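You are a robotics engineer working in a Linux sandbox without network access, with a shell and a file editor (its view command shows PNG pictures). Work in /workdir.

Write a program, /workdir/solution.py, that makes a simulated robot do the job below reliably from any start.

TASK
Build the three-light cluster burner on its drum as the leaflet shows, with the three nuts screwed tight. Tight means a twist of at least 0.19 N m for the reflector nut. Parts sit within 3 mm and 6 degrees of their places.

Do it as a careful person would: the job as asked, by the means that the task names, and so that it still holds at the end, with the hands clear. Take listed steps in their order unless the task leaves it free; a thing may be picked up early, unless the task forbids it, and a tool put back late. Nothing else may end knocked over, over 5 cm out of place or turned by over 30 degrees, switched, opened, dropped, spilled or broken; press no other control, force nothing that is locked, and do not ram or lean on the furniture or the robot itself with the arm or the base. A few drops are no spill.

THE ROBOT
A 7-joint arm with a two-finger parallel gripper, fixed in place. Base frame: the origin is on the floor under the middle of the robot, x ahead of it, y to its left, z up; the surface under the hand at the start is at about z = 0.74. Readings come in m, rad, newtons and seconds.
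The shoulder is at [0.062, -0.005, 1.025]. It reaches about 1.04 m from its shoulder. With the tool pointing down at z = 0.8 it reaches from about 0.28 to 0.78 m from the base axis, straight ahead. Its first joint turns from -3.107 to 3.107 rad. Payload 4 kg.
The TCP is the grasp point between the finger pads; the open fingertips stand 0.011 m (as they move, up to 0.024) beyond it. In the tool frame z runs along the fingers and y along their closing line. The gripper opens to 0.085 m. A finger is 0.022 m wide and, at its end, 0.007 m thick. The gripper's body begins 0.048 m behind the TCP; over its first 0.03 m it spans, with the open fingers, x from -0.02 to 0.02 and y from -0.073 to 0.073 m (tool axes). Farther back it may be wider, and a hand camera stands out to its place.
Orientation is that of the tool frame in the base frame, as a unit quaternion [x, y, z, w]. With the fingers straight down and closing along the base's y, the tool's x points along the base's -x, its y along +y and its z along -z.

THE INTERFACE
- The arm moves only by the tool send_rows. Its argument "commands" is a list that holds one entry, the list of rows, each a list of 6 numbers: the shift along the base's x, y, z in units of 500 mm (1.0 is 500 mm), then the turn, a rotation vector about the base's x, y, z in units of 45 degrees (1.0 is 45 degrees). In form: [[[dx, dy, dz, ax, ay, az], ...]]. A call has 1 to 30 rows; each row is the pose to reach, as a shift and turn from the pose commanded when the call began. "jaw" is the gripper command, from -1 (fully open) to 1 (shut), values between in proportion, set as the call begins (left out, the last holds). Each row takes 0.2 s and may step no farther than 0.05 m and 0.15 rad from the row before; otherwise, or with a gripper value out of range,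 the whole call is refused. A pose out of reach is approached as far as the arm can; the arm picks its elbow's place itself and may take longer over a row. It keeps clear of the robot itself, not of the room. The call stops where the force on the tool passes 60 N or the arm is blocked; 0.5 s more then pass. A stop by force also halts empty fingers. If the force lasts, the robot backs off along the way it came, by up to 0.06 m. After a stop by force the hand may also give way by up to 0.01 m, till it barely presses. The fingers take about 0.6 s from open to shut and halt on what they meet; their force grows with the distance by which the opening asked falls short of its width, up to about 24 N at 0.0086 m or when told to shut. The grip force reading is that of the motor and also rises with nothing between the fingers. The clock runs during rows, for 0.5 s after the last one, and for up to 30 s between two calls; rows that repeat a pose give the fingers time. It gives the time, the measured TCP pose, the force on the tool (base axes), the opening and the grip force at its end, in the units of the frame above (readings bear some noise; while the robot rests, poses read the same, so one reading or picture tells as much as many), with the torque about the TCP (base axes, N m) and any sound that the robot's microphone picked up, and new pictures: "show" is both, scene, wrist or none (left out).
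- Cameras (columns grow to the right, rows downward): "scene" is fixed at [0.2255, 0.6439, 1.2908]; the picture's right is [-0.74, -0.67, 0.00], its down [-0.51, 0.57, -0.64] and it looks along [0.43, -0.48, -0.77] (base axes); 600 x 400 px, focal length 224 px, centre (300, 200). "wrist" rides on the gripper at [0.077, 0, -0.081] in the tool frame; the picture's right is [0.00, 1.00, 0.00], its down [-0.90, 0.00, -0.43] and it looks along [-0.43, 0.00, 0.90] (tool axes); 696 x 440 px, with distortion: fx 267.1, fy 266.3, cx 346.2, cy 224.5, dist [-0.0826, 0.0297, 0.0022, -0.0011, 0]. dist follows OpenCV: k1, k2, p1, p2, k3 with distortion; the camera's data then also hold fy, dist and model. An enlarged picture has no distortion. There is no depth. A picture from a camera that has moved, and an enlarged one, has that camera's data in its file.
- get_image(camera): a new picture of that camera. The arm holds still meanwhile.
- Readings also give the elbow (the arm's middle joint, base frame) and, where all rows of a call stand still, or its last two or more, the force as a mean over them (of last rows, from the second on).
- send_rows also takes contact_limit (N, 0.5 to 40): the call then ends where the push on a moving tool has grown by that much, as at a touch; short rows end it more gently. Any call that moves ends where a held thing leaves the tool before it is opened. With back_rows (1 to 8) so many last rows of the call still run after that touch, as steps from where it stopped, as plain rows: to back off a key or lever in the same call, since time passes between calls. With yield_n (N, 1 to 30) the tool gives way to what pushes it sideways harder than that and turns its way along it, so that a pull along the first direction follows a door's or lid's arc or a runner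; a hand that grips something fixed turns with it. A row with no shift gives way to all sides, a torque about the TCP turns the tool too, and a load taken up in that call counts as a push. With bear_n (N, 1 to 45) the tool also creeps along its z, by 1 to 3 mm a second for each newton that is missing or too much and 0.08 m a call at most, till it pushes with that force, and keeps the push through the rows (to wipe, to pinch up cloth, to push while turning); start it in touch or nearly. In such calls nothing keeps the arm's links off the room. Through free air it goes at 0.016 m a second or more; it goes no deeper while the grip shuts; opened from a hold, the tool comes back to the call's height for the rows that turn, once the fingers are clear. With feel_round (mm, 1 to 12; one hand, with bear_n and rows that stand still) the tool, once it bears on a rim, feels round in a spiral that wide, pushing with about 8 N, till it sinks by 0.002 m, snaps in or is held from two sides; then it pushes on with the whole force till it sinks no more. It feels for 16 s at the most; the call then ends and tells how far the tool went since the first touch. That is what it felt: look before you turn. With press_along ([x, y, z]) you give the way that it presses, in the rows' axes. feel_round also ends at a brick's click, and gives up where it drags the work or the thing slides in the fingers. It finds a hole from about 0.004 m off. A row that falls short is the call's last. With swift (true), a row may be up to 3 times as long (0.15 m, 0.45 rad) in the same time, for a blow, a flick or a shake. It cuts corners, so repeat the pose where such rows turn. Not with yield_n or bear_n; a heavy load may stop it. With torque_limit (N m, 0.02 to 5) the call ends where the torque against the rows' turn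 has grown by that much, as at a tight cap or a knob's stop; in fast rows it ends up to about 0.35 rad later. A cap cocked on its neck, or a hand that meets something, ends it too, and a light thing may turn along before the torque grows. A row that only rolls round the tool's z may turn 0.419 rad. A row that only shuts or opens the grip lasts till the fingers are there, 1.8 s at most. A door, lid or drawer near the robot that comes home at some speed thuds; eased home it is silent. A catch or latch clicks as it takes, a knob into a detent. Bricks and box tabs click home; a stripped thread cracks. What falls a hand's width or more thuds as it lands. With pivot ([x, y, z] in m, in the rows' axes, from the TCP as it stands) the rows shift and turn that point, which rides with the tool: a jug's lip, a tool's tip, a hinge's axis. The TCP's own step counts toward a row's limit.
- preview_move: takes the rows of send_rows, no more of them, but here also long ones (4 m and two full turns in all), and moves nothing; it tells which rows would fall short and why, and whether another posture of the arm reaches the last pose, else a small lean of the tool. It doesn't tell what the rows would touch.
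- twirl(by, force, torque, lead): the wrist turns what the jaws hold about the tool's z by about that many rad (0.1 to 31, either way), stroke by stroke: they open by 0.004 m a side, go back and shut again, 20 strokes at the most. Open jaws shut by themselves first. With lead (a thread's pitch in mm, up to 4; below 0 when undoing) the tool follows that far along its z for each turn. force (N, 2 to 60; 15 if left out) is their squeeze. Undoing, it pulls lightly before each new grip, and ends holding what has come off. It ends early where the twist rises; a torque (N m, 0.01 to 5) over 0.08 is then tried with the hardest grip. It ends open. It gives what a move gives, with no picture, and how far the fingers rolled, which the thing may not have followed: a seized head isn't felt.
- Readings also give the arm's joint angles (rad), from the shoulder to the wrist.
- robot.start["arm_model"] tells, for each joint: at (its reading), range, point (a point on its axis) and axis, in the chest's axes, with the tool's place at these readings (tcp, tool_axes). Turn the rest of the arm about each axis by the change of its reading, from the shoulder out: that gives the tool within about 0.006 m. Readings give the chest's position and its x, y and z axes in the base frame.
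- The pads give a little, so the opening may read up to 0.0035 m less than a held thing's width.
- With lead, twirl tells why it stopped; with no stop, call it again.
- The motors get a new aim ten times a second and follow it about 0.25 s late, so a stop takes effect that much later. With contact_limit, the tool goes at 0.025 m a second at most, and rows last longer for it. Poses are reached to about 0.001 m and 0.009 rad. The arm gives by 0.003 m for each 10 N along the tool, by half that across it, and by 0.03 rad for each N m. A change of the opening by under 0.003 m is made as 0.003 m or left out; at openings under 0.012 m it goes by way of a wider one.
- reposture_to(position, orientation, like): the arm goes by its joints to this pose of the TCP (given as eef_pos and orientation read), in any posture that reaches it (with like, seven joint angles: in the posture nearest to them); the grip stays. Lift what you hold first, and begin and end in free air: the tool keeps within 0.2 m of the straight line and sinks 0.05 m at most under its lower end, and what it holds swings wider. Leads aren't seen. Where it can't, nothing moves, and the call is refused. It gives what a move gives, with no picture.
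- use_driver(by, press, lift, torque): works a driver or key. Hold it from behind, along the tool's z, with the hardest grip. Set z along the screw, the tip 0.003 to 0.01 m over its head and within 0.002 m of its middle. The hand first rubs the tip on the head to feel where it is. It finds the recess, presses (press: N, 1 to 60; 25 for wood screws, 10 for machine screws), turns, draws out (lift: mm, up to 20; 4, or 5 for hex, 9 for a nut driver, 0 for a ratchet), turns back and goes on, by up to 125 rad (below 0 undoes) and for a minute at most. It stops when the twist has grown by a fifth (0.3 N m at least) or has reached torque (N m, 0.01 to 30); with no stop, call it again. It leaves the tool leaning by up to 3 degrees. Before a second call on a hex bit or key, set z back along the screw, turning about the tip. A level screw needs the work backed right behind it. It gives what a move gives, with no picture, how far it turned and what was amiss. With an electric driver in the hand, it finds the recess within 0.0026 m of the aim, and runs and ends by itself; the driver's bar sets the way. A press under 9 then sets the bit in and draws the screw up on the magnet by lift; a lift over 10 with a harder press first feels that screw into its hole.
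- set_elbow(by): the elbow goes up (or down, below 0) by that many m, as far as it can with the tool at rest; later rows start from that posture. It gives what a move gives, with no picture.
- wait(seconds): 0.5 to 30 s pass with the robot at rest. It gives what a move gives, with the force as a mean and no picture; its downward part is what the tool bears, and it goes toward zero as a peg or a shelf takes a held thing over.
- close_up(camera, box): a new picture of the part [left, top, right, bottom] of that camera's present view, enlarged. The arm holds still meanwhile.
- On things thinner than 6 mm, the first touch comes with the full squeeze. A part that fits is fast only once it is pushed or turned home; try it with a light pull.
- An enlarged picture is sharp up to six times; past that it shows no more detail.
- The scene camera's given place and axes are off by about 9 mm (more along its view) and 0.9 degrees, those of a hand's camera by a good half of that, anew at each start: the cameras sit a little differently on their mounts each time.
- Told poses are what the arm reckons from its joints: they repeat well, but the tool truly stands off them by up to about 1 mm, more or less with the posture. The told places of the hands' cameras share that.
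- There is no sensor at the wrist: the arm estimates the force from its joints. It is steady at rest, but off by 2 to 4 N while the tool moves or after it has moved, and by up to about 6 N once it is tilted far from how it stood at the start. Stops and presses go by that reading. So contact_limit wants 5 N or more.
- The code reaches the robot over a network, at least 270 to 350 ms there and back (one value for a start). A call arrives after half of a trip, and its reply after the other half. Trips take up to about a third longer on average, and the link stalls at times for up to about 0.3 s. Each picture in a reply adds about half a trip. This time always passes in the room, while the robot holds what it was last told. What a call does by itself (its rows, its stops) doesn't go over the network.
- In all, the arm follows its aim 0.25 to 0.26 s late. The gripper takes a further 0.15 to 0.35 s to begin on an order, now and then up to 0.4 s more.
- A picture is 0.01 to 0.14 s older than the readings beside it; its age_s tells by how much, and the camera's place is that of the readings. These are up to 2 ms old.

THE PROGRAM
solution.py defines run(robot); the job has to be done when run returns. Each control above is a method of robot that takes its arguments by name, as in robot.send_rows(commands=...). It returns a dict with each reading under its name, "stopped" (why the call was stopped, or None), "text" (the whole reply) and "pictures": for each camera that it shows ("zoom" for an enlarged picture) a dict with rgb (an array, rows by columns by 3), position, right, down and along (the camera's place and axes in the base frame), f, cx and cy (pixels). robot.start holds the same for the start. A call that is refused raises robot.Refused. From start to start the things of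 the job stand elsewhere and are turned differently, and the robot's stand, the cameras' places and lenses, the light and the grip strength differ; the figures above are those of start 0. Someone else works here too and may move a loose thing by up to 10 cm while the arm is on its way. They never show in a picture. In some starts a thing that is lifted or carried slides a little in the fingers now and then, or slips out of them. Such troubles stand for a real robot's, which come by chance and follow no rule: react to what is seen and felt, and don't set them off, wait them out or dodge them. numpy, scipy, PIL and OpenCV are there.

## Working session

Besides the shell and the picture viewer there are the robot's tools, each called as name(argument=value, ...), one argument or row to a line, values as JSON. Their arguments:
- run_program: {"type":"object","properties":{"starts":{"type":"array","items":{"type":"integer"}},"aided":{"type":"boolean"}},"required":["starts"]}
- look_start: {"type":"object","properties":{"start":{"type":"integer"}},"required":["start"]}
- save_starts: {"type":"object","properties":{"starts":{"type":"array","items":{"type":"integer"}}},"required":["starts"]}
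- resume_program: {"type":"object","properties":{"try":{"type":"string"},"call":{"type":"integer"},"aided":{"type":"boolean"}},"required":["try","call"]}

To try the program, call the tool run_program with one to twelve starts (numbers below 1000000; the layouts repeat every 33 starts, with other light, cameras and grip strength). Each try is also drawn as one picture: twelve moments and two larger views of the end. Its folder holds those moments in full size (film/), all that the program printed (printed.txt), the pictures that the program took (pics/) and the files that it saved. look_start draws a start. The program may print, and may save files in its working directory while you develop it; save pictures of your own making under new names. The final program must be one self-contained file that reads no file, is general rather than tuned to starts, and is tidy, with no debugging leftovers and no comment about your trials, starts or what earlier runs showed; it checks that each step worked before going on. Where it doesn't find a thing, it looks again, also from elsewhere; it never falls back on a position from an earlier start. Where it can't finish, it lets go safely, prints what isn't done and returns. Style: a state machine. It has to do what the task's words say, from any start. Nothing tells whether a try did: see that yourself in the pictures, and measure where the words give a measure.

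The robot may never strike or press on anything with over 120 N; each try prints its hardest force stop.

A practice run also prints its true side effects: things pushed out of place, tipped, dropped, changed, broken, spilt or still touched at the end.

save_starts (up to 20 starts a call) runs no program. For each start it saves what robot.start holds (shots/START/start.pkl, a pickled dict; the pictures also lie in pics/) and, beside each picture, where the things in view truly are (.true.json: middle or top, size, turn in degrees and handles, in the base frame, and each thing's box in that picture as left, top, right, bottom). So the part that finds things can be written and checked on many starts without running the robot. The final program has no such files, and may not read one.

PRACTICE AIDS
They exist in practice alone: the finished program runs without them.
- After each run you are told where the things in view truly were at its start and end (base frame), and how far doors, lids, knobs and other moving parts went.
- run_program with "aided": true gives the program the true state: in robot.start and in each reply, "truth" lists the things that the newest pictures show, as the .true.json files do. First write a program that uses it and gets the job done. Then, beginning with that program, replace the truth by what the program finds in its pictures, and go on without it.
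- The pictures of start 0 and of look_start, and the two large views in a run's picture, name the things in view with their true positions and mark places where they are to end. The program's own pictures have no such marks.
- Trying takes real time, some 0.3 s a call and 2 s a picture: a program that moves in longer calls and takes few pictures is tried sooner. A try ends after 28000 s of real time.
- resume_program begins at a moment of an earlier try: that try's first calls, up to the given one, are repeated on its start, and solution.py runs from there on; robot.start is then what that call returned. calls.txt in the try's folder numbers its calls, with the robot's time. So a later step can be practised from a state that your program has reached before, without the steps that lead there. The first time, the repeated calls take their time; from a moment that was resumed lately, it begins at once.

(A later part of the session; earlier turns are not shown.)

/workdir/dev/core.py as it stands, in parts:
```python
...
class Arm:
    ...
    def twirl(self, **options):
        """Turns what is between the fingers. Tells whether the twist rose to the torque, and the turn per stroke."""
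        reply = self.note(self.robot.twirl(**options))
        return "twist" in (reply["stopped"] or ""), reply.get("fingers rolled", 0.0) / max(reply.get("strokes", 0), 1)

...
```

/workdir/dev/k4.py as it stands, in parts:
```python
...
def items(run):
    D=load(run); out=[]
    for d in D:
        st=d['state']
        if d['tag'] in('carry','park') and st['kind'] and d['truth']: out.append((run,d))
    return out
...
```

View /workdir/tmp/setbacks_043a.png

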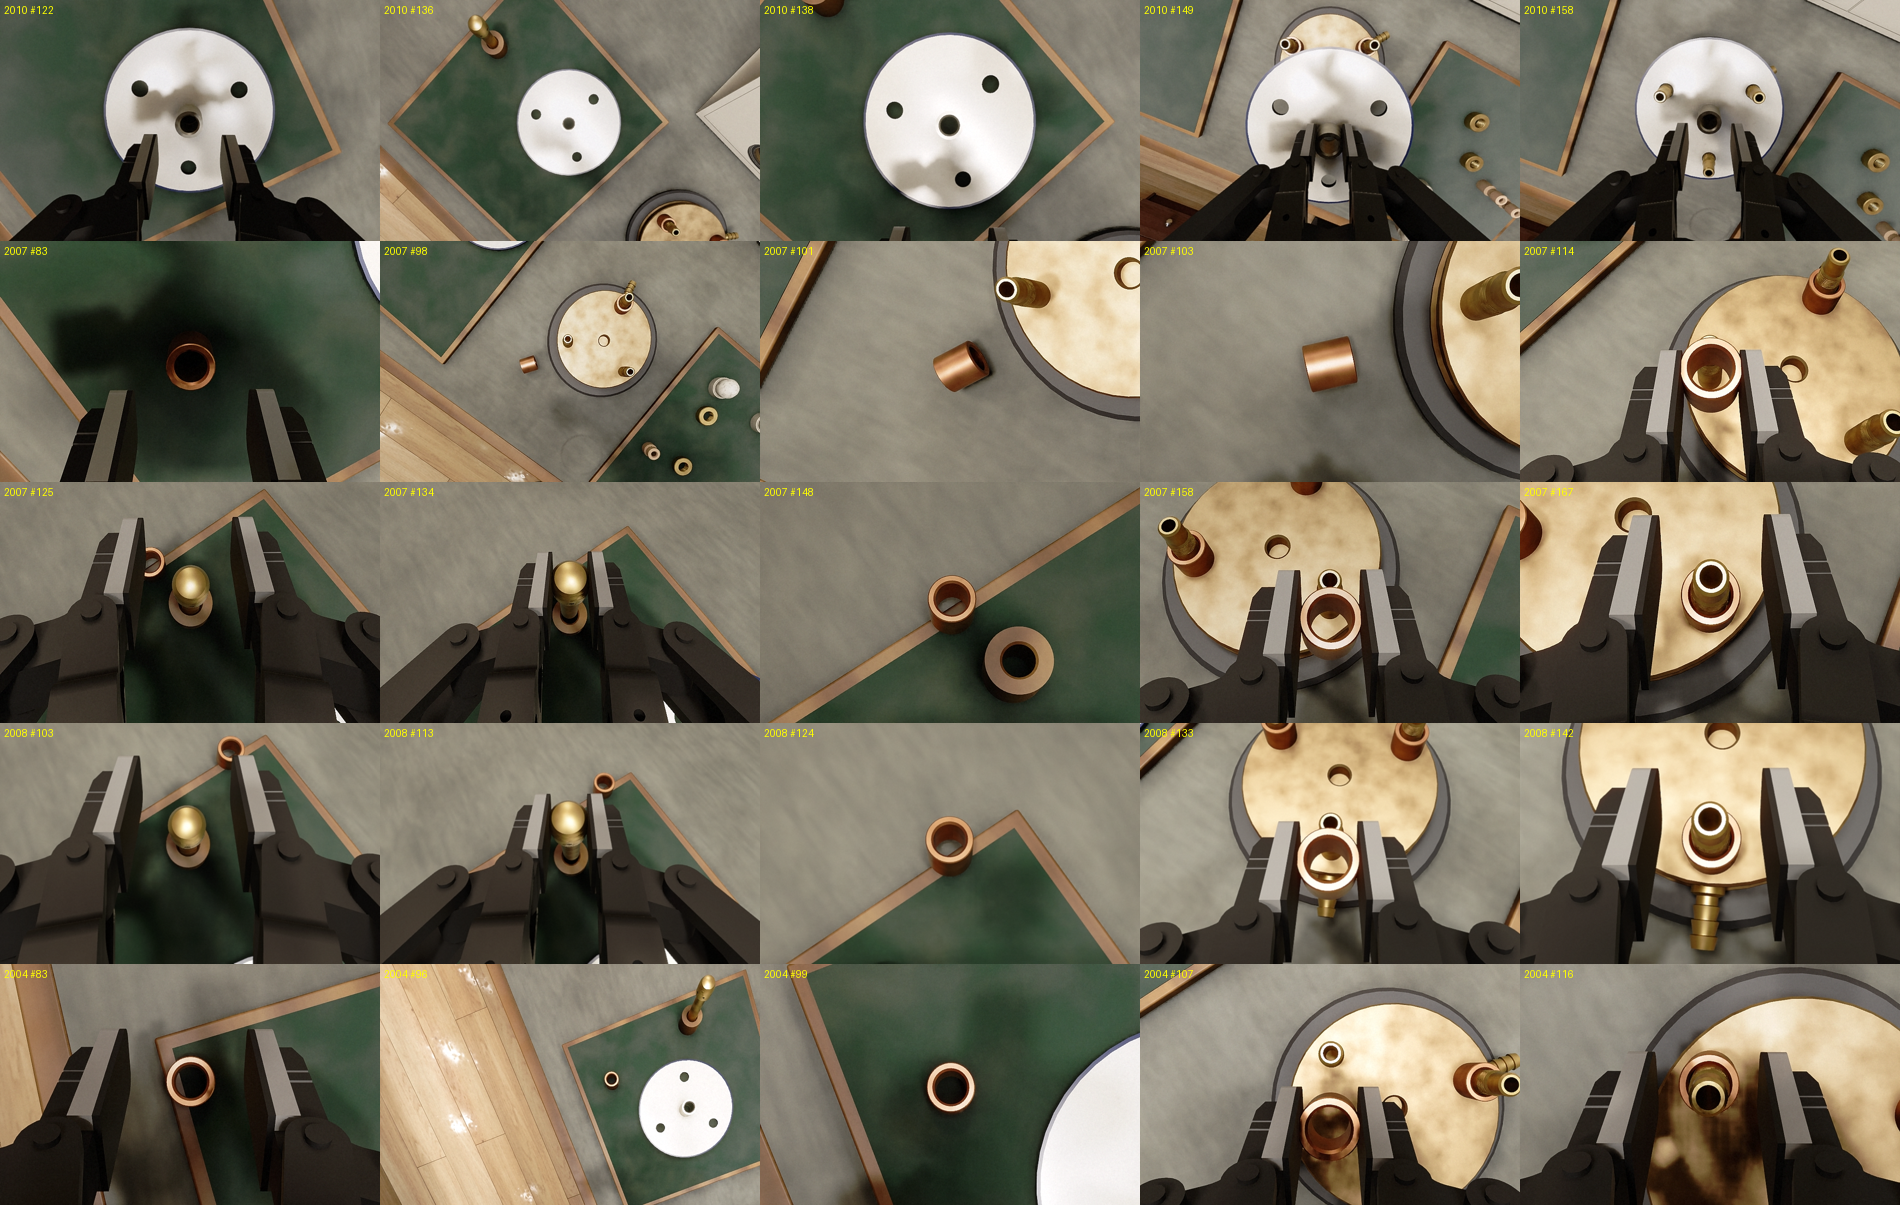

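View /workdir/tmp/setbacks_043b.png

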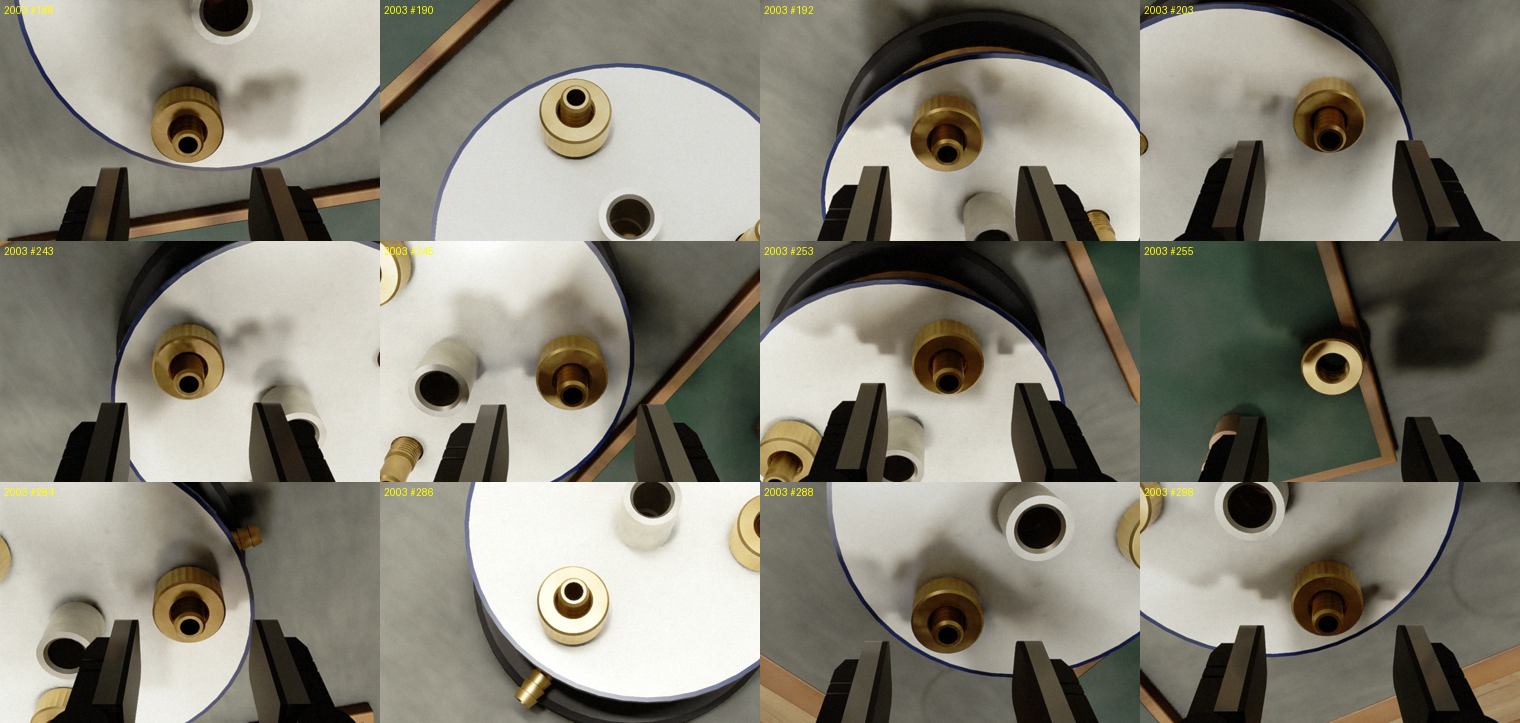

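```bash
cd /workdir && cp solution.py tmp/solution_final.py && md5sum tmp/solution_final.py && cat > solution.py <<'E'
def run(robot):
    print(robot.start["text"])
E
```

```text
26bd02dd88dfcefc1381dfd92663b1a6  tmp/solution_final.py
```

resume_program(
  try="043_start2003",
  call=146,
)

```text
start 2003: the program ran to its end; ended at 612 s after 0 calls; force stops 0; side effects: none; picture: runs/044_start2003/film.png
truly, at the start (base frame, m): cluster drum middle [0.47, 0.319, 0.78], turned 93.0 degrees; spacer sleeve middle [0.404, 0.752, 0.75], turned -9.0 degrees; clay nozzle middle [0.398, 0.114, 0.766], turned 41.0 degrees; round mantle middle [0.449, 0.105, 0.77], turned -90.0 degrees; spacer sleeve middle [0.415, 0.477, 0.76], turned -134.0 degrees; clay nozzle middle [0.507, 0.154, 0.766], turned 84.0 degrees; round mantle middle [0.575, 0.094, 0.77], turned 167.0 degrees; spacer sleeve middle [0.377, 0.678, 0.76], turned -85.0 degrees; clay nozzle middle [0.423, 0.022, 0.766], turned 71.0 degrees; round mantle middle [0.544, -0.04, 0.77], turned 148.0 degrees; enamel reflector middle [0.539, 0.569, 0.762], turned 1.0 degrees; pilot tube middle [0.533, 0.678, 0.797], turned -92.0 degrees; reflector nut middle [0.444, -0.034, 0.756], turned 34.0 degrees; reflector nut middle [0.381, 0.023, 0.756], turned -102.0 degrees; reflector nut middle [0.471, 0.025, 0.756], turned 62.0 degrees; cluster burner parts board middle [0.523, 0.082, 0.745], turned -92.0 degrees
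truly, at the end (base frame, m): cluster drum middle [0.47, 0.32, 0.78], turned 92.0 degrees; clay nozzle middle [0.398, 0.114, 0.766], turned 41.0 degrees; round mantle middle [0.449, 0.105, 0.77], turned -90.0 degrees; clay nozzle middle [0.507, 0.154, 0.766], turned 84.0 degrees; round mantle middle [0.575, 0.094, 0.77], turned 167.0 degrees; clay nozzle middle [0.423, 0.022, 0.766], turned 71.0 degrees; round mantle middle [0.544, -0.04, 0.77], turned 148.0 degrees; enamel reflector middle [0.473, 0.32, 0.806], turned -27.0 degrees; pilot tube middle [0.533, 0.678, 0.797], turned -92.0 degrees; reflector nut middle [0.381, 0.023, 0.756], turned -102.0 degrees; reflector nut middle [0.495, 0.361, 0.806], turned 90.0 degrees; cluster burner parts board middle [0.49, 0.585, 0.757], turned -92.0 degrees; cluster burner parts board middle [0.523, 0.082, 0.745], turned -92.0 degrees; cluster burner leaflet middle [0.82, 0.33, 0.873], turned -88.0 degrees
time: 612.2
eef_pos: [0.4948, 0.3592, 0.8384]
orientation: [0.899, -0.438, 0.002, -0.003]
force: [2.1, -1.0, -0.7]
mean force: [2.06, -1.12, -0.76]
moment: [0.07, 0.23, 0.07]
opening: 0.0185
grasp_force: 0.2
joint angles: [0.829, 0.796, 0.257, 1.37, -0.218, 0.997, -1.436]
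elbow: [0.2679, 0.2188, 1.3181]
chest position: [0.0001, -0.0, 1.0248]
chest axes: [[1.0, 0.0, 0.0], [0.0, 1.0, 0.0], [0.0, 0.0, 1.0]]
fingers rolled: 6.004
strokes: 3
```

resume_program(
  try="043_start2003",
  call=162,
)

```text
start 2003: the program ran to its end; ended at 770 s after 0 calls; force stops 0; side effects: none; picture: runs/045_start2003/film.png
truly, at the start (base frame, m): cluster drum middle [0.47, 0.319, 0.78], turned 93.0 degrees; spacer sleeve middle [0.404, 0.752, 0.75], turned -9.0 degrees; clay nozzle middle [0.398, 0.114, 0.766], turned 41.0 degrees; round mantle middle [0.449, 0.105, 0.77], turned -90.0 degrees; spacer sleeve middle [0.415, 0.477, 0.76], turned -134.0 degrees; clay nozzle middle [0.507, 0.154, 0.766], turned 84.0 degrees; round mantle middle [0.575, 0.094, 0.77], turned 167.0 degrees; spacer sleeve middle [0.377, 0.678, 0.76], turned -85.0 degrees; clay nozzle middle [0.423, 0.022, 0.766], turned 71.0 degrees; round mantle middle [0.544, -0.04, 0.77], turned 148.0 degrees; enamel reflector middle [0.539, 0.569, 0.762], turned 1.0 degrees; pilot tube middle [0.533, 0.678, 0.797], turned -92.0 degrees; reflector nut middle [0.444, -0.034, 0.756], turned 34.0 degrees; reflector nut middle [0.381, 0.023, 0.756], turned -102.0 degrees; reflector nut middle [0.471, 0.025, 0.756], turned 62.0 degrees; cluster burner parts board middle [0.523, 0.082, 0.745], turned -92.0 degrees
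truly, at the end (base frame, m): cluster drum middle [0.47, 0.32, 0.78], turned 92.0 degrees; clay nozzle middle [0.398, 0.114, 0.766], turned 41.0 degrees; round mantle middle [0.449, 0.105, 0.77], turned -90.0 degrees; clay nozzle middle [0.507, 0.154, 0.766], turned 84.0 degrees; round mantle middle [0.575, 0.094, 0.77], turned 167.0 degrees; clay nozzle middle [0.423, 0.022, 0.766], turned 71.0 degrees; round mantle middle [0.544, -0.04, 0.77], turned 148.0 degrees; enamel reflector middle [0.473, 0.32, 0.806], turned -27.0 degrees; pilot tube middle [0.533, 0.678, 0.797], turned -92.0 degrees; reflector nut middle [0.381, 0.023, 0.756], turned -102.0 degrees; reflector nut middle [0.495, 0.361, 0.804], turned 83.0 degrees; cluster burner parts board middle [0.49, 0.585, 0.757], turned -92.0 degrees; cluster burner parts board middle [0.523, 0.082, 0.745], turned -92.0 degrees; cluster burner leaflet middle [0.82, 0.33, 0.873], turned -88.0 degrees
time: 769.5
eef_pos: [0.496, 0.3592, 0.8264]
orientation: [0.564, 0.826, -0.002, -0.002]
force: [1.3, -1.1, 0.0]
mean force: [1.44, -1.18, 0.02]
moment: [0.09, 0.12, 0.15]
opening: 0.0392
grasp_force: 0.2
joint angles: [1.155, 0.979, 0.949, 1.375, 2.33, -1.203, -1.323]
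elbow: [0.2099, 0.3188, 1.2551]
chest position: [0.0001, -0.0, 1.0248]
chest axes: [[1.0, 0.0, 0.0], [0.0, 1.0, 0.0], [0.0, 0.0, 1.0]]
fingers rolled: 6.004
strokes: 3
```

resume_program(
  try="043_start2003",
  call=206,
)

```text
start 2003: the program ran to its end; ended at 1230 s after 0 calls; force stops 0; side effects: none; picture: runs/046_start2003/film.png
truly, at the start (base frame, m): cluster drum middle [0.47, 0.319, 0.78], turned 93.0 degrees; spacer sleeve middle [0.404, 0.752, 0.75], turned -9.0 degrees; clay nozzle middle [0.398, 0.114, 0.766], turned 41.0 degrees; round mantle middle [0.449, 0.105, 0.77], turned -90.0 degrees; spacer sleeve middle [0.415, 0.477, 0.76], turned -134.0 degrees; clay nozzle middle [0.507, 0.154, 0.766], turned 84.0 degrees; round mantle middle [0.575, 0.094, 0.77], turned 167.0 degrees; spacer sleeve middle [0.377, 0.678, 0.76], turned -85.0 degrees; clay nozzle middle [0.423, 0.022, 0.766], turned 71.0 degrees; round mantle middle [0.544, -0.04, 0.77], turned 148.0 degrees; enamel reflector middle [0.539, 0.569, 0.762], turned 1.0 degrees; pilot tube middle [0.533, 0.678, 0.797], turned -92.0 degrees; reflector nut middle [0.444, -0.034, 0.756], turned 34.0 degrees; reflector nut middle [0.381, 0.023, 0.756], turned -102.0 degrees; reflector nut middle [0.471, 0.025, 0.756], turned 62.0 degrees; cluster burner parts board middle [0.523, 0.082, 0.745], turned -92.0 degrees
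truly, at the end (base frame, m): cluster drum middle [0.47, 0.32, 0.78], turned 92.0 degrees; clay nozzle middle [0.398, 0.114, 0.766], turned 41.0 degrees; round mantle middle [0.449, 0.105, 0.77], turned -90.0 degrees; clay nozzle middle [0.507, 0.154, 0.766], turned 84.0 degrees; round mantle middle [0.575, 0.094, 0.77], turned 167.0 degrees; clay nozzle middle [0.423, 0.022, 0.766], turned 71.0 degrees; round mantle middle [0.544, -0.04, 0.77], turned 148.0 degrees; enamel reflector middle [0.473, 0.32, 0.806], turned -27.0 degrees; pilot tube middle [0.533, 0.678, 0.797], turned -92.0 degrees; reflector nut middle [0.498, 0.281, 0.804], turned -31.0 degrees; reflector nut middle [0.495, 0.361, 0.804], turned 83.0 degrees; cluster burner parts board middle [0.523, 0.082, 0.745], turned -92.0 degrees; cluster burner parts board middle [0.49, 0.585, 0.757], turned -92.0 degrees; cluster burner leaflet middle [0.82, 0.33, 0.873], turned -88.0 degrees
time: 1229.5
eef_pos: [0.4988, 0.2792, 0.829]
orientation: [-0.686, 0.728, -0.006, -0.017]
force: [1.0, -3.0, 0.8]
mean force: [1.02, -2.74, 0.88]
moment: [0.31, 0.24, 0.14]
opening: 0.0388
grasp_force: 0.2
joint angles: [0.85, 0.773, 0.469, 1.517, -0.367, 0.972, -1.909]
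elbow: [0.2599, 0.2178, 1.3241]
chest position: [0.0001, -0.0, 1.0248]
chest axes: [[1.0, 0.0, 0.0], [0.0, 1.0, 0.0], [0.0, 0.0, 1.0]]
fingers rolled: 6.004
strokes: 3
```

resume_program(
  try="043_start2003",
  call=247,
)

```text
start 2003: the program ran to its end; ended at 1541 s after 0 calls; force stops 0; side effects: none; picture: runs/047_start2003/film.png
truly, at the start (base frame, m): cluster drum middle [0.47, 0.319, 0.78], turned 93.0 degrees; spacer sleeve middle [0.404, 0.752, 0.75], turned -9.0 degrees; clay nozzle middle [0.398, 0.114, 0.766], turned 41.0 degrees; round mantle middle [0.449, 0.105, 0.77], turned -90.0 degrees; spacer sleeve middle [0.415, 0.477, 0.76], turned -134.0 degrees; clay nozzle middle [0.507, 0.154, 0.766], turned 84.0 degrees; round mantle middle [0.575, 0.094, 0.77], turned 167.0 degrees; spacer sleeve middle [0.377, 0.678, 0.76], turned -85.0 degrees; clay nozzle middle [0.423, 0.022, 0.766], turned 71.0 degrees; round mantle middle [0.544, -0.04, 0.77], turned 148.0 degrees; enamel reflector middle [0.539, 0.569, 0.762], turned 1.0 degrees; pilot tube middle [0.533, 0.678, 0.797], turned -92.0 degrees; reflector nut middle [0.444, -0.034, 0.756], turned 34.0 degrees; reflector nut middle [0.381, 0.023, 0.756], turned -102.0 degrees; reflector nut middle [0.471, 0.025, 0.756], turned 62.0 degrees; cluster burner parts board middle [0.523, 0.082, 0.745], turned -92.0 degrees
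truly, at the end (base frame, m): cluster drum middle [0.47, 0.32, 0.78], turned 92.0 degrees; clay nozzle middle [0.398, 0.114, 0.766], turned 41.0 degrees; round mantle middle [0.449, 0.105, 0.77], turned -90.0 degrees; clay nozzle middle [0.507, 0.154, 0.766], turned 84.0 degrees; round mantle middle [0.575, 0.094, 0.77], turned 167.0 degrees; clay nozzle middle [0.423, 0.022, 0.766], turned 71.0 degrees; round mantle middle [0.544, -0.04, 0.77], turned 148.0 degrees; enamel reflector middle [0.473, 0.32, 0.806], turned -28.0 degrees; pilot tube middle [0.533, 0.678, 0.797], turned -92.0 degrees; reflector nut middle [0.427, 0.318, 0.804], turned 161.0 degrees; reflector nut middle [0.497, 0.281, 0.804], turned -31.0 degrees; reflector nut middle [0.494, 0.361, 0.804], turned 83.0 degrees; cluster burner parts board middle [0.523, 0.082, 0.745], turned -92.0 degrees; cluster burner parts board middle [0.49, 0.585, 0.757], turned -92.0 degrees; cluster burner leaflet middle [0.82, 0.33, 0.873], turned -88.0 degrees
time: 1540.3
eef_pos: [0.4276, 0.316, 0.8242]
orientation: [-0.224, 0.974, 0.012, 0.008]
force: [1.4, -1.0, -0.2]
mean force: [1.02, -0.41, -0.26]
moment: [-0.1, 0.3, 0.17]
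opening: 0.0395
grasp_force: 0.2
joint angles: [1.18, 0.763, 0.775, 1.73, -0.682, 0.911, -2.805]
elbow: [0.1789, 0.2688, 1.3261]
chest position: [0.0001, -0.0, 1.0248]
chest axes: [[1.0, 0.0, 0.0], [0.0, 1.0, 0.0], [0.0, 0.0, 1.0]]
fingers rolled: 6.004
strokes: 3
```

```bash
cd /workdir && cp tmp/solution_final.py solution.py && md5sum solution.py
```

```text
26bd02dd88dfcefc1381dfd92663b1a6  solution.py
```

```bash
cd /workdir && cat > solution.py <<'E'
def run(robot):
    for t in (0.20, 0.23, 0.26):
        r = robot.twirl(by=1.5, force=60, torque=t)
        print(t, "| stopped:", r["stopped"], "| rolled", r.get("fingers rolled"), "| z", r["eef_pos"][2], "| opening", r["opening"])
E
```

```text
(no output)
```

resume_program(
  try="043_start2003",
  call=162,
)

```text
start 2003: the program ran to its end; ended at 826 s after 3 calls; force stops 0; side effects: none; picture: runs/048_start2003/film.png
truly, at the start (base frame, m): cluster drum middle [0.47, 0.319, 0.78], turned 93.0 degrees; spacer sleeve middle [0.404, 0.752, 0.75], turned -9.0 degrees; clay nozzle middle [0.398, 0.114, 0.766], turned 41.0 degrees; round mantle middle [0.449, 0.105, 0.77], turned -90.0 degrees; spacer sleeve middle [0.415, 0.477, 0.76], turned -134.0 degrees; clay nozzle middle [0.507, 0.154, 0.766], turned 84.0 degrees; round mantle middle [0.575, 0.094, 0.77], turned 167.0 degrees; spacer sleeve middle [0.377, 0.678, 0.76], turned -85.0 degrees; clay nozzle middle [0.423, 0.022, 0.766], turned 71.0 degrees; round mantle middle [0.544, -0.04, 0.77], turned 148.0 degrees; enamel reflector middle [0.539, 0.569, 0.762], turned 1.0 degrees; pilot tube middle [0.533, 0.678, 0.797], turned -92.0 degrees; reflector nut middle [0.444, -0.034, 0.756], turned 34.0 degrees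; reflector nut middle [0.381, 0.023, 0.756], turned -102.0 degrees; reflector nut middle [0.471, 0.025, 0.756], turned 62.0 degrees; cluster burner parts board middle [0.523, 0.082, 0.745], turned -92.0 degrees
truly, at the end (base frame, m): cluster drum middle [0.47, 0.32, 0.78], turned 92.0 degrees; clay nozzle middle [0.398, 0.114, 0.766], turned 41.0 degrees; round mantle middle [0.449, 0.105, 0.77], turned -90.0 degrees; clay nozzle middle [0.507, 0.154, 0.766], turned 84.0 degrees; round mantle middle [0.575, 0.094, 0.77], turned 167.0 degrees; clay nozzle middle [0.423, 0.022, 0.766], turned 71.0 degrees; round mantle middle [0.544, -0.04, 0.77], turned 148.0 degrees; enamel reflector middle [0.473, 0.32, 0.806], turned -27.0 degrees; pilot tube middle [0.533, 0.678, 0.797], turned -92.0 degrees; reflector nut middle [0.381, 0.023, 0.756], turned -102.0 degrees; reflector nut middle [0.495, 0.361, 0.804], turned 83.0 degrees; cluster burner parts board middle [0.49, 0.585, 0.757], turned -92.0 degrees; cluster burner parts board middle [0.523, 0.082, 0.745], turned -92.0 degrees; cluster burner leaflet middle [0.82, 0.33, 0.873], turned -88.0 degrees
0.2 | stopped: the twist at the wrist rose to the torque asked for | rolled 0.035 | z 0.8265 | opening 0.0395
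0.23 | stopped: None | rolled 1.501 | z 0.8272 | opening 0.0385
0.26 | stopped: None | rolled 1.501 | z 0.8271 | opening 0.0385
```

resume_program(
  try="043_start2003",
  call=206,
)

```text
start 2003: the program ran to its end; ended at 1314 s after 3 calls; force stops 0; side effects: none; picture: runs/049_start2003/film.png
truly, at the start (base frame, m): cluster drum middle [0.47, 0.319, 0.78], turned 93.0 degrees; spacer sleeve middle [0.404, 0.752, 0.75], turned -9.0 degrees; clay nozzle middle [0.398, 0.114, 0.766], turned 41.0 degrees; round mantle middle [0.449, 0.105, 0.77], turned -90.0 degrees; spacer sleeve middle [0.415, 0.477, 0.76], turned -134.0 degrees; clay nozzle middle [0.507, 0.154, 0.766], turned 84.0 degrees; round mantle middle [0.575, 0.094, 0.77], turned 167.0 degrees; spacer sleeve middle [0.377, 0.678, 0.76], turned -85.0 degrees; clay nozzle middle [0.423, 0.022, 0.766], turned 71.0 degrees; round mantle middle [0.544, -0.04, 0.77], turned 148.0 degrees; enamel reflector middle [0.539, 0.569, 0.762], turned 1.0 degrees; pilot tube middle [0.533, 0.678, 0.797], turned -92.0 degrees; reflector nut middle [0.444, -0.034, 0.756], turned 34.0 degrees; reflector nut middle [0.381, 0.023, 0.756], turned -102.0 degrees; reflector nut middle [0.471, 0.025, 0.756], turned 62.0 degrees; cluster burner parts board middle [0.523, 0.082, 0.745], turned -92.0 degrees
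truly, at the end (base frame, m): cluster drum middle [0.47, 0.32, 0.78], turned 92.0 degrees; spacer sleeve middle [0.427, 0.318, 0.784], turned -127.0 degrees; clay nozzle middle [0.398, 0.114, 0.766], turned 41.0 degrees; round mantle middle [0.449, 0.105, 0.77], turned -90.0 degrees; clay nozzle middle [0.507, 0.154, 0.766], turned 84.0 degrees; round mantle middle [0.575, 0.094, 0.77], turned 167.0 degrees; clay nozzle middle [0.423, 0.022, 0.766], turned 71.0 degrees; round mantle middle [0.544, -0.04, 0.77], turned 148.0 degrees; enamel reflector middle [0.473, 0.32, 0.806], turned -27.0 degrees; pilot tube middle [0.533, 0.678, 0.797], turned -92.0 degrees; reflector nut middle [0.498, 0.281, 0.804], turned -32.0 degrees; reflector nut middle [0.495, 0.361, 0.804], turned 83.0 degrees; cluster burner parts board middle [0.523, 0.082, 0.745], turned -92.0 degrees; cluster burner leaflet middle [0.82, 0.33, 0.873], turned -88.0 degrees; cluster burner parts board middle [0.49, 0.585, 0.757], turned -92.0 degrees
0.2 | stopped: the twist at the wrist rose to the torque asked for | rolled 0.035 | z 0.8294 | opening 0.0395
0.23 | stopped: None | rolled 1.501 | z 0.8302 | opening 0.0385
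0.26 | stopped: None | rolled 1.501 | z 0.8364 | opening 0.0385
```

resume_program(
  try="043_start2003",
  call=247,
)

```text
start 2003: the program ran to its end; ended at 1613 s after 3 calls; force stops 0; side effects: none; picture: runs/050_start2003/film.png
truly, at the start (base frame, m): cluster drum middle [0.47, 0.319, 0.78], turned 93.0 degrees; spacer sleeve middle [0.404, 0.752, 0.75], turned -9.0 degrees; clay nozzle middle [0.398, 0.114, 0.766], turned 41.0 degrees; round mantle middle [0.449, 0.105, 0.77], turned -90.0 degrees; spacer sleeve middle [0.415, 0.477, 0.76], turned -134.0 degrees; clay nozzle middle [0.507, 0.154, 0.766], turned 84.0 degrees; round mantle middle [0.575, 0.094, 0.77], turned 167.0 degrees; spacer sleeve middle [0.377, 0.678, 0.76], turned -85.0 degrees; clay nozzle middle [0.423, 0.022, 0.766], turned 71.0 degrees; round mantle middle [0.544, -0.04, 0.77], turned 148.0 degrees; enamel reflector middle [0.539, 0.569, 0.762], turned 1.0 degrees; pilot tube middle [0.533, 0.678, 0.797], turned -92.0 degrees; reflector nut middle [0.444, -0.034, 0.756], turned 34.0 degrees; reflector nut middle [0.381, 0.023, 0.756], turned -102.0 degrees; reflector nut middle [0.471, 0.025, 0.756], turned 62.0 degrees; cluster burner parts board middle [0.523, 0.082, 0.745], turned -92.0 degrees
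truly, at the end (base frame, m): cluster drum middle [0.469, 0.32, 0.78], turned 92.0 degrees; clay nozzle middle [0.398, 0.114, 0.766], turned 41.0 degrees; round mantle middle [0.449, 0.105, 0.77], turned -90.0 degrees; clay nozzle middle [0.507, 0.154, 0.766], turned 84.0 degrees; clay nozzle middle [0.423, 0.022, 0.766], turned 71.0 degrees; round mantle middle [0.544, -0.04, 0.77], turned 148.0 degrees; enamel reflector middle [0.473, 0.32, 0.806], turned -28.0 degrees; pilot tube middle [0.533, 0.678, 0.797], turned -92.0 degrees; reflector nut middle [0.427, 0.318, 0.804], turned 82.0 degrees; reflector nut middle [0.497, 0.281, 0.804], turned -31.0 degrees; reflector nut middle [0.494, 0.361, 0.804], turned 83.0 degrees; cluster burner parts board middle [0.523, 0.082, 0.745], turned -92.0 degrees; cluster burner parts board middle [0.49, 0.585, 0.757], turned -92.0 degrees; cluster burner leaflet middle [0.82, 0.33, 0.873], turned -88.0 degrees
0.2 | stopped: the twist at the wrist rose to the torque asked for | rolled 1.065 | z 0.8244 | opening 0.0388
0.23 | stopped: the twist at the wrist rose to the torque asked for | rolled 0.96 | z 0.825 | opening 0.0388
0.26 | stopped: None | rolled 1.501 | z 0.8255 | opening 0.0385
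```

```bash
cd /workdir && cp tmp/solution_final.py solution.py && md5sum solution.py runs/043_start2011/solution.py runs/042_start1980/solution.py
```

```text
26bd02dd88dfcefc1381dfd92663b1a6  solution.py
26bd02dd88dfcefc1381dfd92663b1a6  runs/043_start2011/solution.py
26bd02dd88dfcefc1381dfd92663b1a6  runs/042_start1980/solution.py
```

```bash
cd /workdir && cat > solution.py <<'E'
def run(robot):
    r = robot.twirl(by=1.5, force=60, torque=0.20)
    print(r["text"])
E
```

```text
(no output)
```

resume_program(
  try="043_start2003",
  call=247,
)

```text
start 2003: the program ran to its end; ended at 1572 s after 1 calls; force stops 0; side effects: none; picture: runs/051_start2003/film.png
truly, at the start (base frame, m): cluster drum middle [0.47, 0.319, 0.78], turned 93.0 degrees; spacer sleeve middle [0.404, 0.752, 0.75], turned -9.0 degrees; clay nozzle middle [0.398, 0.114, 0.766], turned 41.0 degrees; round mantle middle [0.449, 0.105, 0.77], turned -90.0 degrees; spacer sleeve middle [0.415, 0.477, 0.76], turned -134.0 degrees; clay nozzle middle [0.507, 0.154, 0.766], turned 84.0 degrees; round mantle middle [0.575, 0.094, 0.77], turned 167.0 degrees; spacer sleeve middle [0.377, 0.678, 0.76], turned -85.0 degrees; clay nozzle middle [0.423, 0.022, 0.766], turned 71.0 degrees; round mantle middle [0.544, -0.04, 0.77], turned 148.0 degrees; enamel reflector middle [0.539, 0.569, 0.762], turned 1.0 degrees; pilot tube middle [0.533, 0.678, 0.797], turned -92.0 degrees; reflector nut middle [0.444, -0.034, 0.756], turned 34.0 degrees; reflector nut middle [0.381, 0.023, 0.756], turned -102.0 degrees; reflector nut middle [0.471, 0.025, 0.756], turned 62.0 degrees; cluster burner parts board middle [0.523, 0.082, 0.745], turned -92.0 degrees
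truly, at the end (base frame, m): cluster drum middle [0.47, 0.32, 0.78], turned 92.0 degrees; clay nozzle middle [0.398, 0.114, 0.766], turned 41.0 degrees; round mantle middle [0.449, 0.105, 0.77], turned -90.0 degrees; clay nozzle middle [0.507, 0.154, 0.766], turned 84.0 degrees; clay nozzle middle [0.423, 0.022, 0.766], turned 71.0 degrees; round mantle middle [0.544, -0.04, 0.77], turned 148.0 degrees; enamel reflector middle [0.473, 0.32, 0.806], turned -28.0 degrees; pilot tube middle [0.533, 0.678, 0.797], turned -92.0 degrees; reflector nut middle [0.427, 0.318, 0.804], turned 83.0 degrees; reflector nut middle [0.497, 0.281, 0.804], turned -31.0 degrees; reflector nut middle [0.494, 0.361, 0.804], turned 83.0 degrees; cluster burner parts board middle [0.523, 0.082, 0.745], turned -92.0 degrees; cluster burner parts board middle [0.49, 0.585, 0.757], turned -92.0 degrees; cluster burner leaflet middle [0.82, 0.33, 0.873], turned -88.0 degrees
time: 1571.7
eef_pos: [0.4274, 0.3164, 0.8244]
orientation: [-0.529, 0.848, 0.009, 0.015]
force: [2.0, -2.7, 1.9]
mean force: [1.78, -2.74, 1.88]
moment: [0.21, 0.25, 0.1]
opening: 0.0388
grasp_force: 0.1
joint angles: [1.08, 0.71, 0.599, 1.733, -0.543, 0.836, -2.258]
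elbow: [0.196, 0.2411, 1.342]
chest position: [0.0001, -0.0, 1.0248]
chest axes: [[1.0, 0.0, 0.0], [0.0, 1.0, 0.0], [0.0, 0.0, 1.0]]
fingers rolled: 1.065
strokes: 3
stopped: the twist at the wrist rose to the torque asked for
```

```bash
cd /workdir && cat > solution.py <<'E'
import numpy as np
def nut(robot):
    t = robot.get_image(camera="wrist")["truth"]
    t = [x for x in t if "nut" in str(x.get("name", x)) or "drum" in str(x.get("name", x))]
    return [{k: v for k, v in x.items() if k not in ("box", "size", "boxes")} for x in t]
def run(robot):
    print(nut(robot))
    for t in (0.10, 0.15, 0.17, 0.19, 0.20, 0.20, 0.21, 0.22, 0.23, 0.35):
        r = robot.twirl(by=1.5, force=60, torque=t)
        print(t, "|", bool(r["stopped"]), "| rolled", r.get("fingers rolled"), "| z", r["eef_pos"][2], [x for x in nut(robot) if "drum" in str(x) or "0.42" in str(x)])
E
```

```text
(no output)
```

resume_program(
  try="043_start2003",
  call=247,
  aided=true,
)

```text
start 2003: the program ran to its end; ended at 1782 s after 21 calls; force stops 0; side effects: none; picture: runs/052_start2003/film.png
truly, at the start (base frame, m): cluster drum middle [0.47, 0.319, 0.78], turned 93.0 degrees; spacer sleeve middle [0.404, 0.752, 0.75], turned -9.0 degrees; clay nozzle middle [0.398, 0.114, 0.766], turned 41.0 degrees; round mantle middle [0.449, 0.105, 0.77], turned -90.0 degrees; spacer sleeve middle [0.415, 0.477, 0.76], turned -134.0 degrees; clay nozzle middle [0.507, 0.154, 0.766], turned 84.0 degrees; round mantle middle [0.575, 0.094, 0.77], turned 167.0 degrees; spacer sleeve middle [0.377, 0.678, 0.76], turned -85.0 degrees; clay nozzle middle [0.423, 0.022, 0.766], turned 71.0 degrees; round mantle middle [0.544, -0.04, 0.77], turned 148.0 degrees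; enamel reflector middle [0.539, 0.569, 0.762], turned 1.0 degrees; pilot tube middle [0.533, 0.678, 0.797], turned -92.0 degrees; reflector nut middle [0.444, -0.034, 0.756], turned 34.0 degrees; reflector nut middle [0.381, 0.023, 0.756], turned -102.0 degrees; reflector nut middle [0.471, 0.025, 0.756], turned 62.0 degrees; cluster burner parts board middle [0.523, 0.082, 0.745], turned -92.0 degrees
truly, at the end (base frame, m): cluster drum middle [0.469, 0.32, 0.78], turned 92.0 degrees; clay nozzle middle [0.398, 0.114, 0.766], turned 41.0 degrees; round mantle middle [0.449, 0.105, 0.77], turned -90.0 degrees; clay nozzle middle [0.507, 0.154, 0.766], turned 84.0 degrees; clay nozzle middle [0.423, 0.022, 0.766], turned 71.0 degrees; round mantle middle [0.544, -0.04, 0.77], turned 148.0 degrees; enamel reflector middle [0.473, 0.32, 0.806], turned -28.0 degrees; pilot tube middle [0.533, 0.678, 0.797], turned -92.0 degrees; reflector nut middle [0.427, 0.318, 0.804], turned 83.0 degrees; reflector nut middle [0.497, 0.281, 0.804], turned -31.0 degrees; reflector nut middle [0.494, 0.361, 0.804], turned 83.0 degrees; cluster burner parts board middle [0.523, 0.082, 0.745], turned -92.0 degrees; cluster burner parts board middle [0.49, 0.585, 0.757], turned -92.0 degrees; cluster burner leaflet middle [0.82, 0.33, 0.873], turned -88.0 degrees
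ilt': 0, 'foot_top_z': [0.74, 0.821]}, {'name': 'reflector nut', 'centre': [0.427, 0.318, 0.804], 'yaw': 88.0, 'tilt': 0, 'foot_top_z': [0.798, 0.81]}]
0.15 | True | rolled 0.035 | z 0.8247 [{'name': 'cluster drum', 'centre': [0.47, 0.32, 0.78], 'yaw': 92.0, 'tilt': 0, 'foot_top_z': [0.74, 0.821]}, {'name': 'reflector nut', 'centre': [0.427, 0.318, 0.804], 'yaw': 84.0, 'tilt': 0, 'foot_top_z': [0.798, 0.81]}]
0.17 | True | rolled 0.035 | z 0.8247 [{'name': 'cluster drum', 'centre': [0.47, 0.32, 0.78], 'yaw': 92.0, 'tilt': 0, 'foot_top_z': [0.74, 0.821]}, {'name': 'reflector nut', 'centre': [0.427, 0.318, 0.804], 'yaw': 83.0, 'tilt': 0, 'foot_top_z': [0.798, 0.81]}]
0.19 | True | rolled 0.977 | z 0.8254 [{'name': 'cluster drum', 'centre': [0.47, 0.32, 0.78], 'yaw': 92.0, 'tilt': 0, 'foot_top_z': [0.74, 0.821]}, {'name': 'reflector nut', 'centre': [0.427, 0.318, 0.804], 'yaw': 83.0, 'tilt': 0, 'foot_top_z': [0.798, 0.81]}]
0.2 | True | rolled 0.0 | z 0.8254 [{'name': 'cluster drum', 'centre': [0.47, 0.32, 0.78], 'yaw': 92.0, 'tilt': 0, 'foot_top_z': [0.74, 0.821]}, {'name': 'reflector nut', 'centre': [0.427, 0.318, 0.804], 'yaw': 83.0, 'tilt': 0, 'foot_top_z': [0.798, 0.81]}]
0.2 | True | rolled 0.96 | z 0.8254 [{'name': 'cluster drum', 'centre': [0.47, 0.32, 0.78], 'yaw': 92.0, 'tilt': 0, 'foot_top_z': [0.74, 0.821]}, {'name': 'reflector nut', 'centre': [0.427, 0.318, 0.804], 'yaw': 83.0, 'tilt': 0, 'foot_top_z': [0.798, 0.81]}]
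0.21 | False | rolled 1.501 | z 0.8264 [{'name': 'cluster drum', 'centre': [0.469, 0.32, 0.78], 'yaw': 92.0, 'tilt': 0, 'foot_top_z': [0.74, 0.821]}, {'name': 'reflector nut', 'centre': [0.427, 0.318, 0.804], 'yaw': 83.0, 'tilt': 0, 'foot_top_z': [0.798, 0.81]}]
0.22 | True | rolled 0.524 | z 0.8268 [{'name': 'cluster drum', 'centre': [0.47, 0.32, 0.78], 'yaw': 92.0, 'tilt': 0, 'foot_top_z': [0.74, 0.821]}, {'name': 'reflector nut', 'centre': [0.427, 0.318, 0.804], 'yaw': 83.0, 'tilt': 0, 'foot_top_z': [0.798, 0.81]}]
0.23 | True | rolled 0.96 | z 0.8272 [{'name': 'cluster drum', 'centre': [0.469, 0.32, 0.78], 'yaw': 92.0, 'tilt': 0, 'foot_top_z': [0.74, 0.821]}, {'name': 'reflector nut', 'centre': [0.427, 0.318, 0.804], 'yaw': 83.0, 'tilt': 0, 'foot_top_z': [0.798, 0.81]}]
0.35 | False | rolled 1.501 | z 0.8278 [{'name': 'cluster drum', 'centre': [0.469, 0.32, 0.78], 'yaw': 92.0, 'tilt': 0, 'foot_top_z': [0.74, 0.821]}, {'name': 'reflector nut', 'centre': [0.427, 0.318, 0.804], 'yaw': 83.0, 'tilt': 0, 'foot_top_z': [0.798, 0.81]}]
```

```bash
cd /workdir && cp tmp/solution_final.py solution.py && md5sum solution.py
```

```text
26bd02dd88dfcefc1381dfd92663b1a6  solution.py
```

```bash
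cd /workdir && ls dev src && cat dev/mk.sh dev/build.sh && cat > solution.py <<'E'
def run(robot):
    print(robot.start["text"])
E
```

```text
dev:
b1.py
build.sh
c1.py
c2.py
c3.py
c4.py
cal0.npy
cal1.npy
core.py
cov.py
f0.py
f1.py
f2.py
f3.py
f4.py
f5.py
f6.py
f7.py
f8.py
flip.py
geo.py
geo2.py
geo3.py
geo4.py
geo5.py
geo6.py
grip.py
h1.py
hooks.py
k1.py
k2.py
k3.py
k4.py
k5.py
k6.py
ld.py
lg.sh
lib0.py
m1.py
m2.py
m3.py
mk.sh
mont.py
n1.py
n2.py
n3.py
n4.py
n5.py
n6.py
n7.py
n8.py
nutyaw.py
p1.py
p2.py
pilot.py
probe1.py
probe2.py
probe3.py
reach.py
s1.py
s2.py
sum.py
sv.py
t1.py
t2.py
t3.py
truth.py
v1.py
viz.py

src:
a_head.py
b_shapes.py
c_vision.py
d_world.py
e_arm.py
f_plan.py
g_see.py
h_find.py
i_job.py
#!/bin/bash
# dev/mk.sh [extra python line] : solution.py with development hooks
cd /workdir; dev/build.sh; cat dev/core.py dev/hooks.py > solution.py; [ -n "$1" ] && echo "$1" >> solution.py; python -c "import solution"
#!/bin/bash
cd /workdir; cat src/[a-y]_*.py > dev/core.py
```

resume_program(
  try="043_start2003",
  call=232,
)

```text
start 2003: the program ran to its end; ended at 1417 s after 0 calls; force stops 0; side effects: none; picture: runs/053_start2003/film.png
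truly, at the start (base frame, m): cluster drum middle [0.47, 0.319, 0.78], turned 93.0 degrees; spacer sleeve middle [0.404, 0.752, 0.75], turned -9.0 degrees; clay nozzle middle [0.398, 0.114, 0.766], turned 41.0 degrees; round mantle middle [0.449, 0.105, 0.77], turned -90.0 degrees; spacer sleeve middle [0.415, 0.477, 0.76], turned -134.0 degrees; clay nozzle middle [0.507, 0.154, 0.766], turned 84.0 degrees; round mantle middle [0.575, 0.094, 0.77], turned 167.0 degrees; spacer sleeve middle [0.377, 0.678, 0.76], turned -85.0 degrees; clay nozzle middle [0.423, 0.022, 0.766], turned 71.0 degrees; round mantle middle [0.544, -0.04, 0.77], turned 148.0 degrees; enamel reflector middle [0.539, 0.569, 0.762], turned 1.0 degrees; pilot tube middle [0.533, 0.678, 0.797], turned -92.0 degrees; reflector nut middle [0.444, -0.034, 0.756], turned 34.0 degrees; reflector nut middle [0.381, 0.023, 0.756], turned -102.0 degrees; reflector nut middle [0.471, 0.025, 0.756], turned 62.0 degrees; cluster burner parts board middle [0.523, 0.082, 0.745], turned -92.0 degrees
truly, at the end (base frame, m): cluster drum middle [0.47, 0.32, 0.78], turned 92.0 degrees; clay nozzle middle [0.398, 0.114, 0.766], turned 41.0 degrees; round mantle middle [0.449, 0.105, 0.77], turned -90.0 degrees; clay nozzle middle [0.507, 0.154, 0.766], turned 84.0 degrees; round mantle middle [0.575, 0.094, 0.77], turned 167.0 degrees; clay nozzle middle [0.423, 0.022, 0.766], turned 71.0 degrees; round mantle middle [0.544, -0.04, 0.77], turned 148.0 degrees; enamel reflector middle [0.473, 0.32, 0.806], turned -27.0 degrees; pilot tube middle [0.533, 0.678, 0.797], turned -92.0 degrees; reflector nut middle [0.427, 0.318, 0.808], turned -68.0 degrees; reflector nut middle [0.497, 0.281, 0.804], turned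 -31.0 degrees; reflector nut middle [0.494, 0.361, 0.804], turned 83.0 degrees; cluster burner parts board middle [0.523, 0.082, 0.745], turned -92.0 degrees; cluster burner parts board middle [0.49, 0.585, 0.757], turned -92.0 degrees; cluster burner leaflet middle [0.82, 0.33, 0.873], turned -88.0 degrees
time: 1417.1
eef_pos: [0.4273, 0.3172, 0.842]
orientation: [-0.207, 0.978, -0.009, 0.006]
force: [-0.1, -1.0, -1.3]
mean force: [-0.17, -0.9, -1.25]
moment: [0.07, -0.01, -0.07]
opening: 0.0178
grasp_force: 0.2
joint angles: [1.222, 0.754, 0.812, 1.688, -0.616, 0.972, -2.913]
elbow: [0.1669, 0.2708, 1.3281]
chest position: [0.0001, -0.0, 1.0248]
chest axes: [[1.0, 0.0, 0.0], [0.0, 1.0, 0.0], [0.0, 0.0, 1.0]]
fingers rolled: 7.994
strokes: 4
```

resume_program(
  try="043_start2003",
  call=245,
)

```text
start 2003: the program ran to its end; ended at 1505 s after 0 calls; force stops 0; side effects: none; picture: runs/054_start2003/film.png
truly, at the start (base frame, m): cluster drum middle [0.47, 0.319, 0.78], turned 93.0 degrees; spacer sleeve middle [0.404, 0.752, 0.75], turned -9.0 degrees; clay nozzle middle [0.398, 0.114, 0.766], turned 41.0 degrees; round mantle middle [0.449, 0.105, 0.77], turned -90.0 degrees; spacer sleeve middle [0.415, 0.477, 0.76], turned -134.0 degrees; clay nozzle middle [0.507, 0.154, 0.766], turned 84.0 degrees; round mantle middle [0.575, 0.094, 0.77], turned 167.0 degrees; spacer sleeve middle [0.377, 0.678, 0.76], turned -85.0 degrees; clay nozzle middle [0.423, 0.022, 0.766], turned 71.0 degrees; round mantle middle [0.544, -0.04, 0.77], turned 148.0 degrees; enamel reflector middle [0.539, 0.569, 0.762], turned 1.0 degrees; pilot tube middle [0.533, 0.678, 0.797], turned -92.0 degrees; reflector nut middle [0.444, -0.034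, 0.756], turned 34.0 degrees; reflector nut middle [0.381, 0.023, 0.756], turned -102.0 degrees; reflector nut middle [0.471, 0.025, 0.756], turned 62.0 degrees; cluster burner parts board middle [0.523, 0.082, 0.745], turned -92.0 degrees
truly, at the end (base frame, m): cluster drum middle [0.47, 0.32, 0.78], turned 92.0 degrees; clay nozzle middle [0.398, 0.114, 0.766], turned 41.0 degrees; round mantle middle [0.449, 0.105, 0.77], turned -90.0 degrees; clay nozzle middle [0.507, 0.154, 0.766], turned 84.0 degrees; round mantle middle [0.575, 0.094, 0.77], turned 167.0 degrees; clay nozzle middle [0.423, 0.022, 0.766], turned 71.0 degrees; round mantle middle [0.544, -0.04, 0.77], turned 148.0 degrees; enamel reflector middle [0.473, 0.32, 0.806], turned -27.0 degrees; pilot tube middle [0.533, 0.678, 0.797], turned -92.0 degrees; reflector nut middle [0.427, 0.318, 0.805], turned 136.0 degrees; reflector nut middle [0.494, 0.361, 0.804], turned 83.0 degrees; cluster burner parts board middle [0.523, 0.082, 0.745], turned -92.0 degrees; cluster burner parts board middle [0.49, 0.585, 0.757], turned -92.0 degrees; cluster burner leaflet middle [0.82, 0.33, 0.873], turned -88.0 degrees
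time: 1504.8
eef_pos: [0.4277, 0.3161, 0.8263]
orientation: [-0.084, 0.996, 0.014, 0.005]
force: [2.0, -0.3, -0.2]
mean force: [1.73, 0.13, -0.24]
moment: [-0.16, 0.28, 0.06]
opening: 0.0399
grasp_force: 0.2
joint angles: [1.19, 0.766, 0.798, 1.728, -0.698, 0.927, -3.075]
elbow: [0.1759, 0.2708, 1.3251]
chest position: [0.0001, -0.0, 1.0248]
chest axes: [[1.0, 0.0, 0.0], [0.0, 1.0, 0.0], [0.0, 0.0, 1.0]]
fingers rolled: 15.359
strokes: 6
```

```bash
cd /workdir && cp tmp/solution_final.py solution.py && md5sum solution.py
```

```text
26bd02dd88dfcefc1381dfd92663b1a6  solution.py
```

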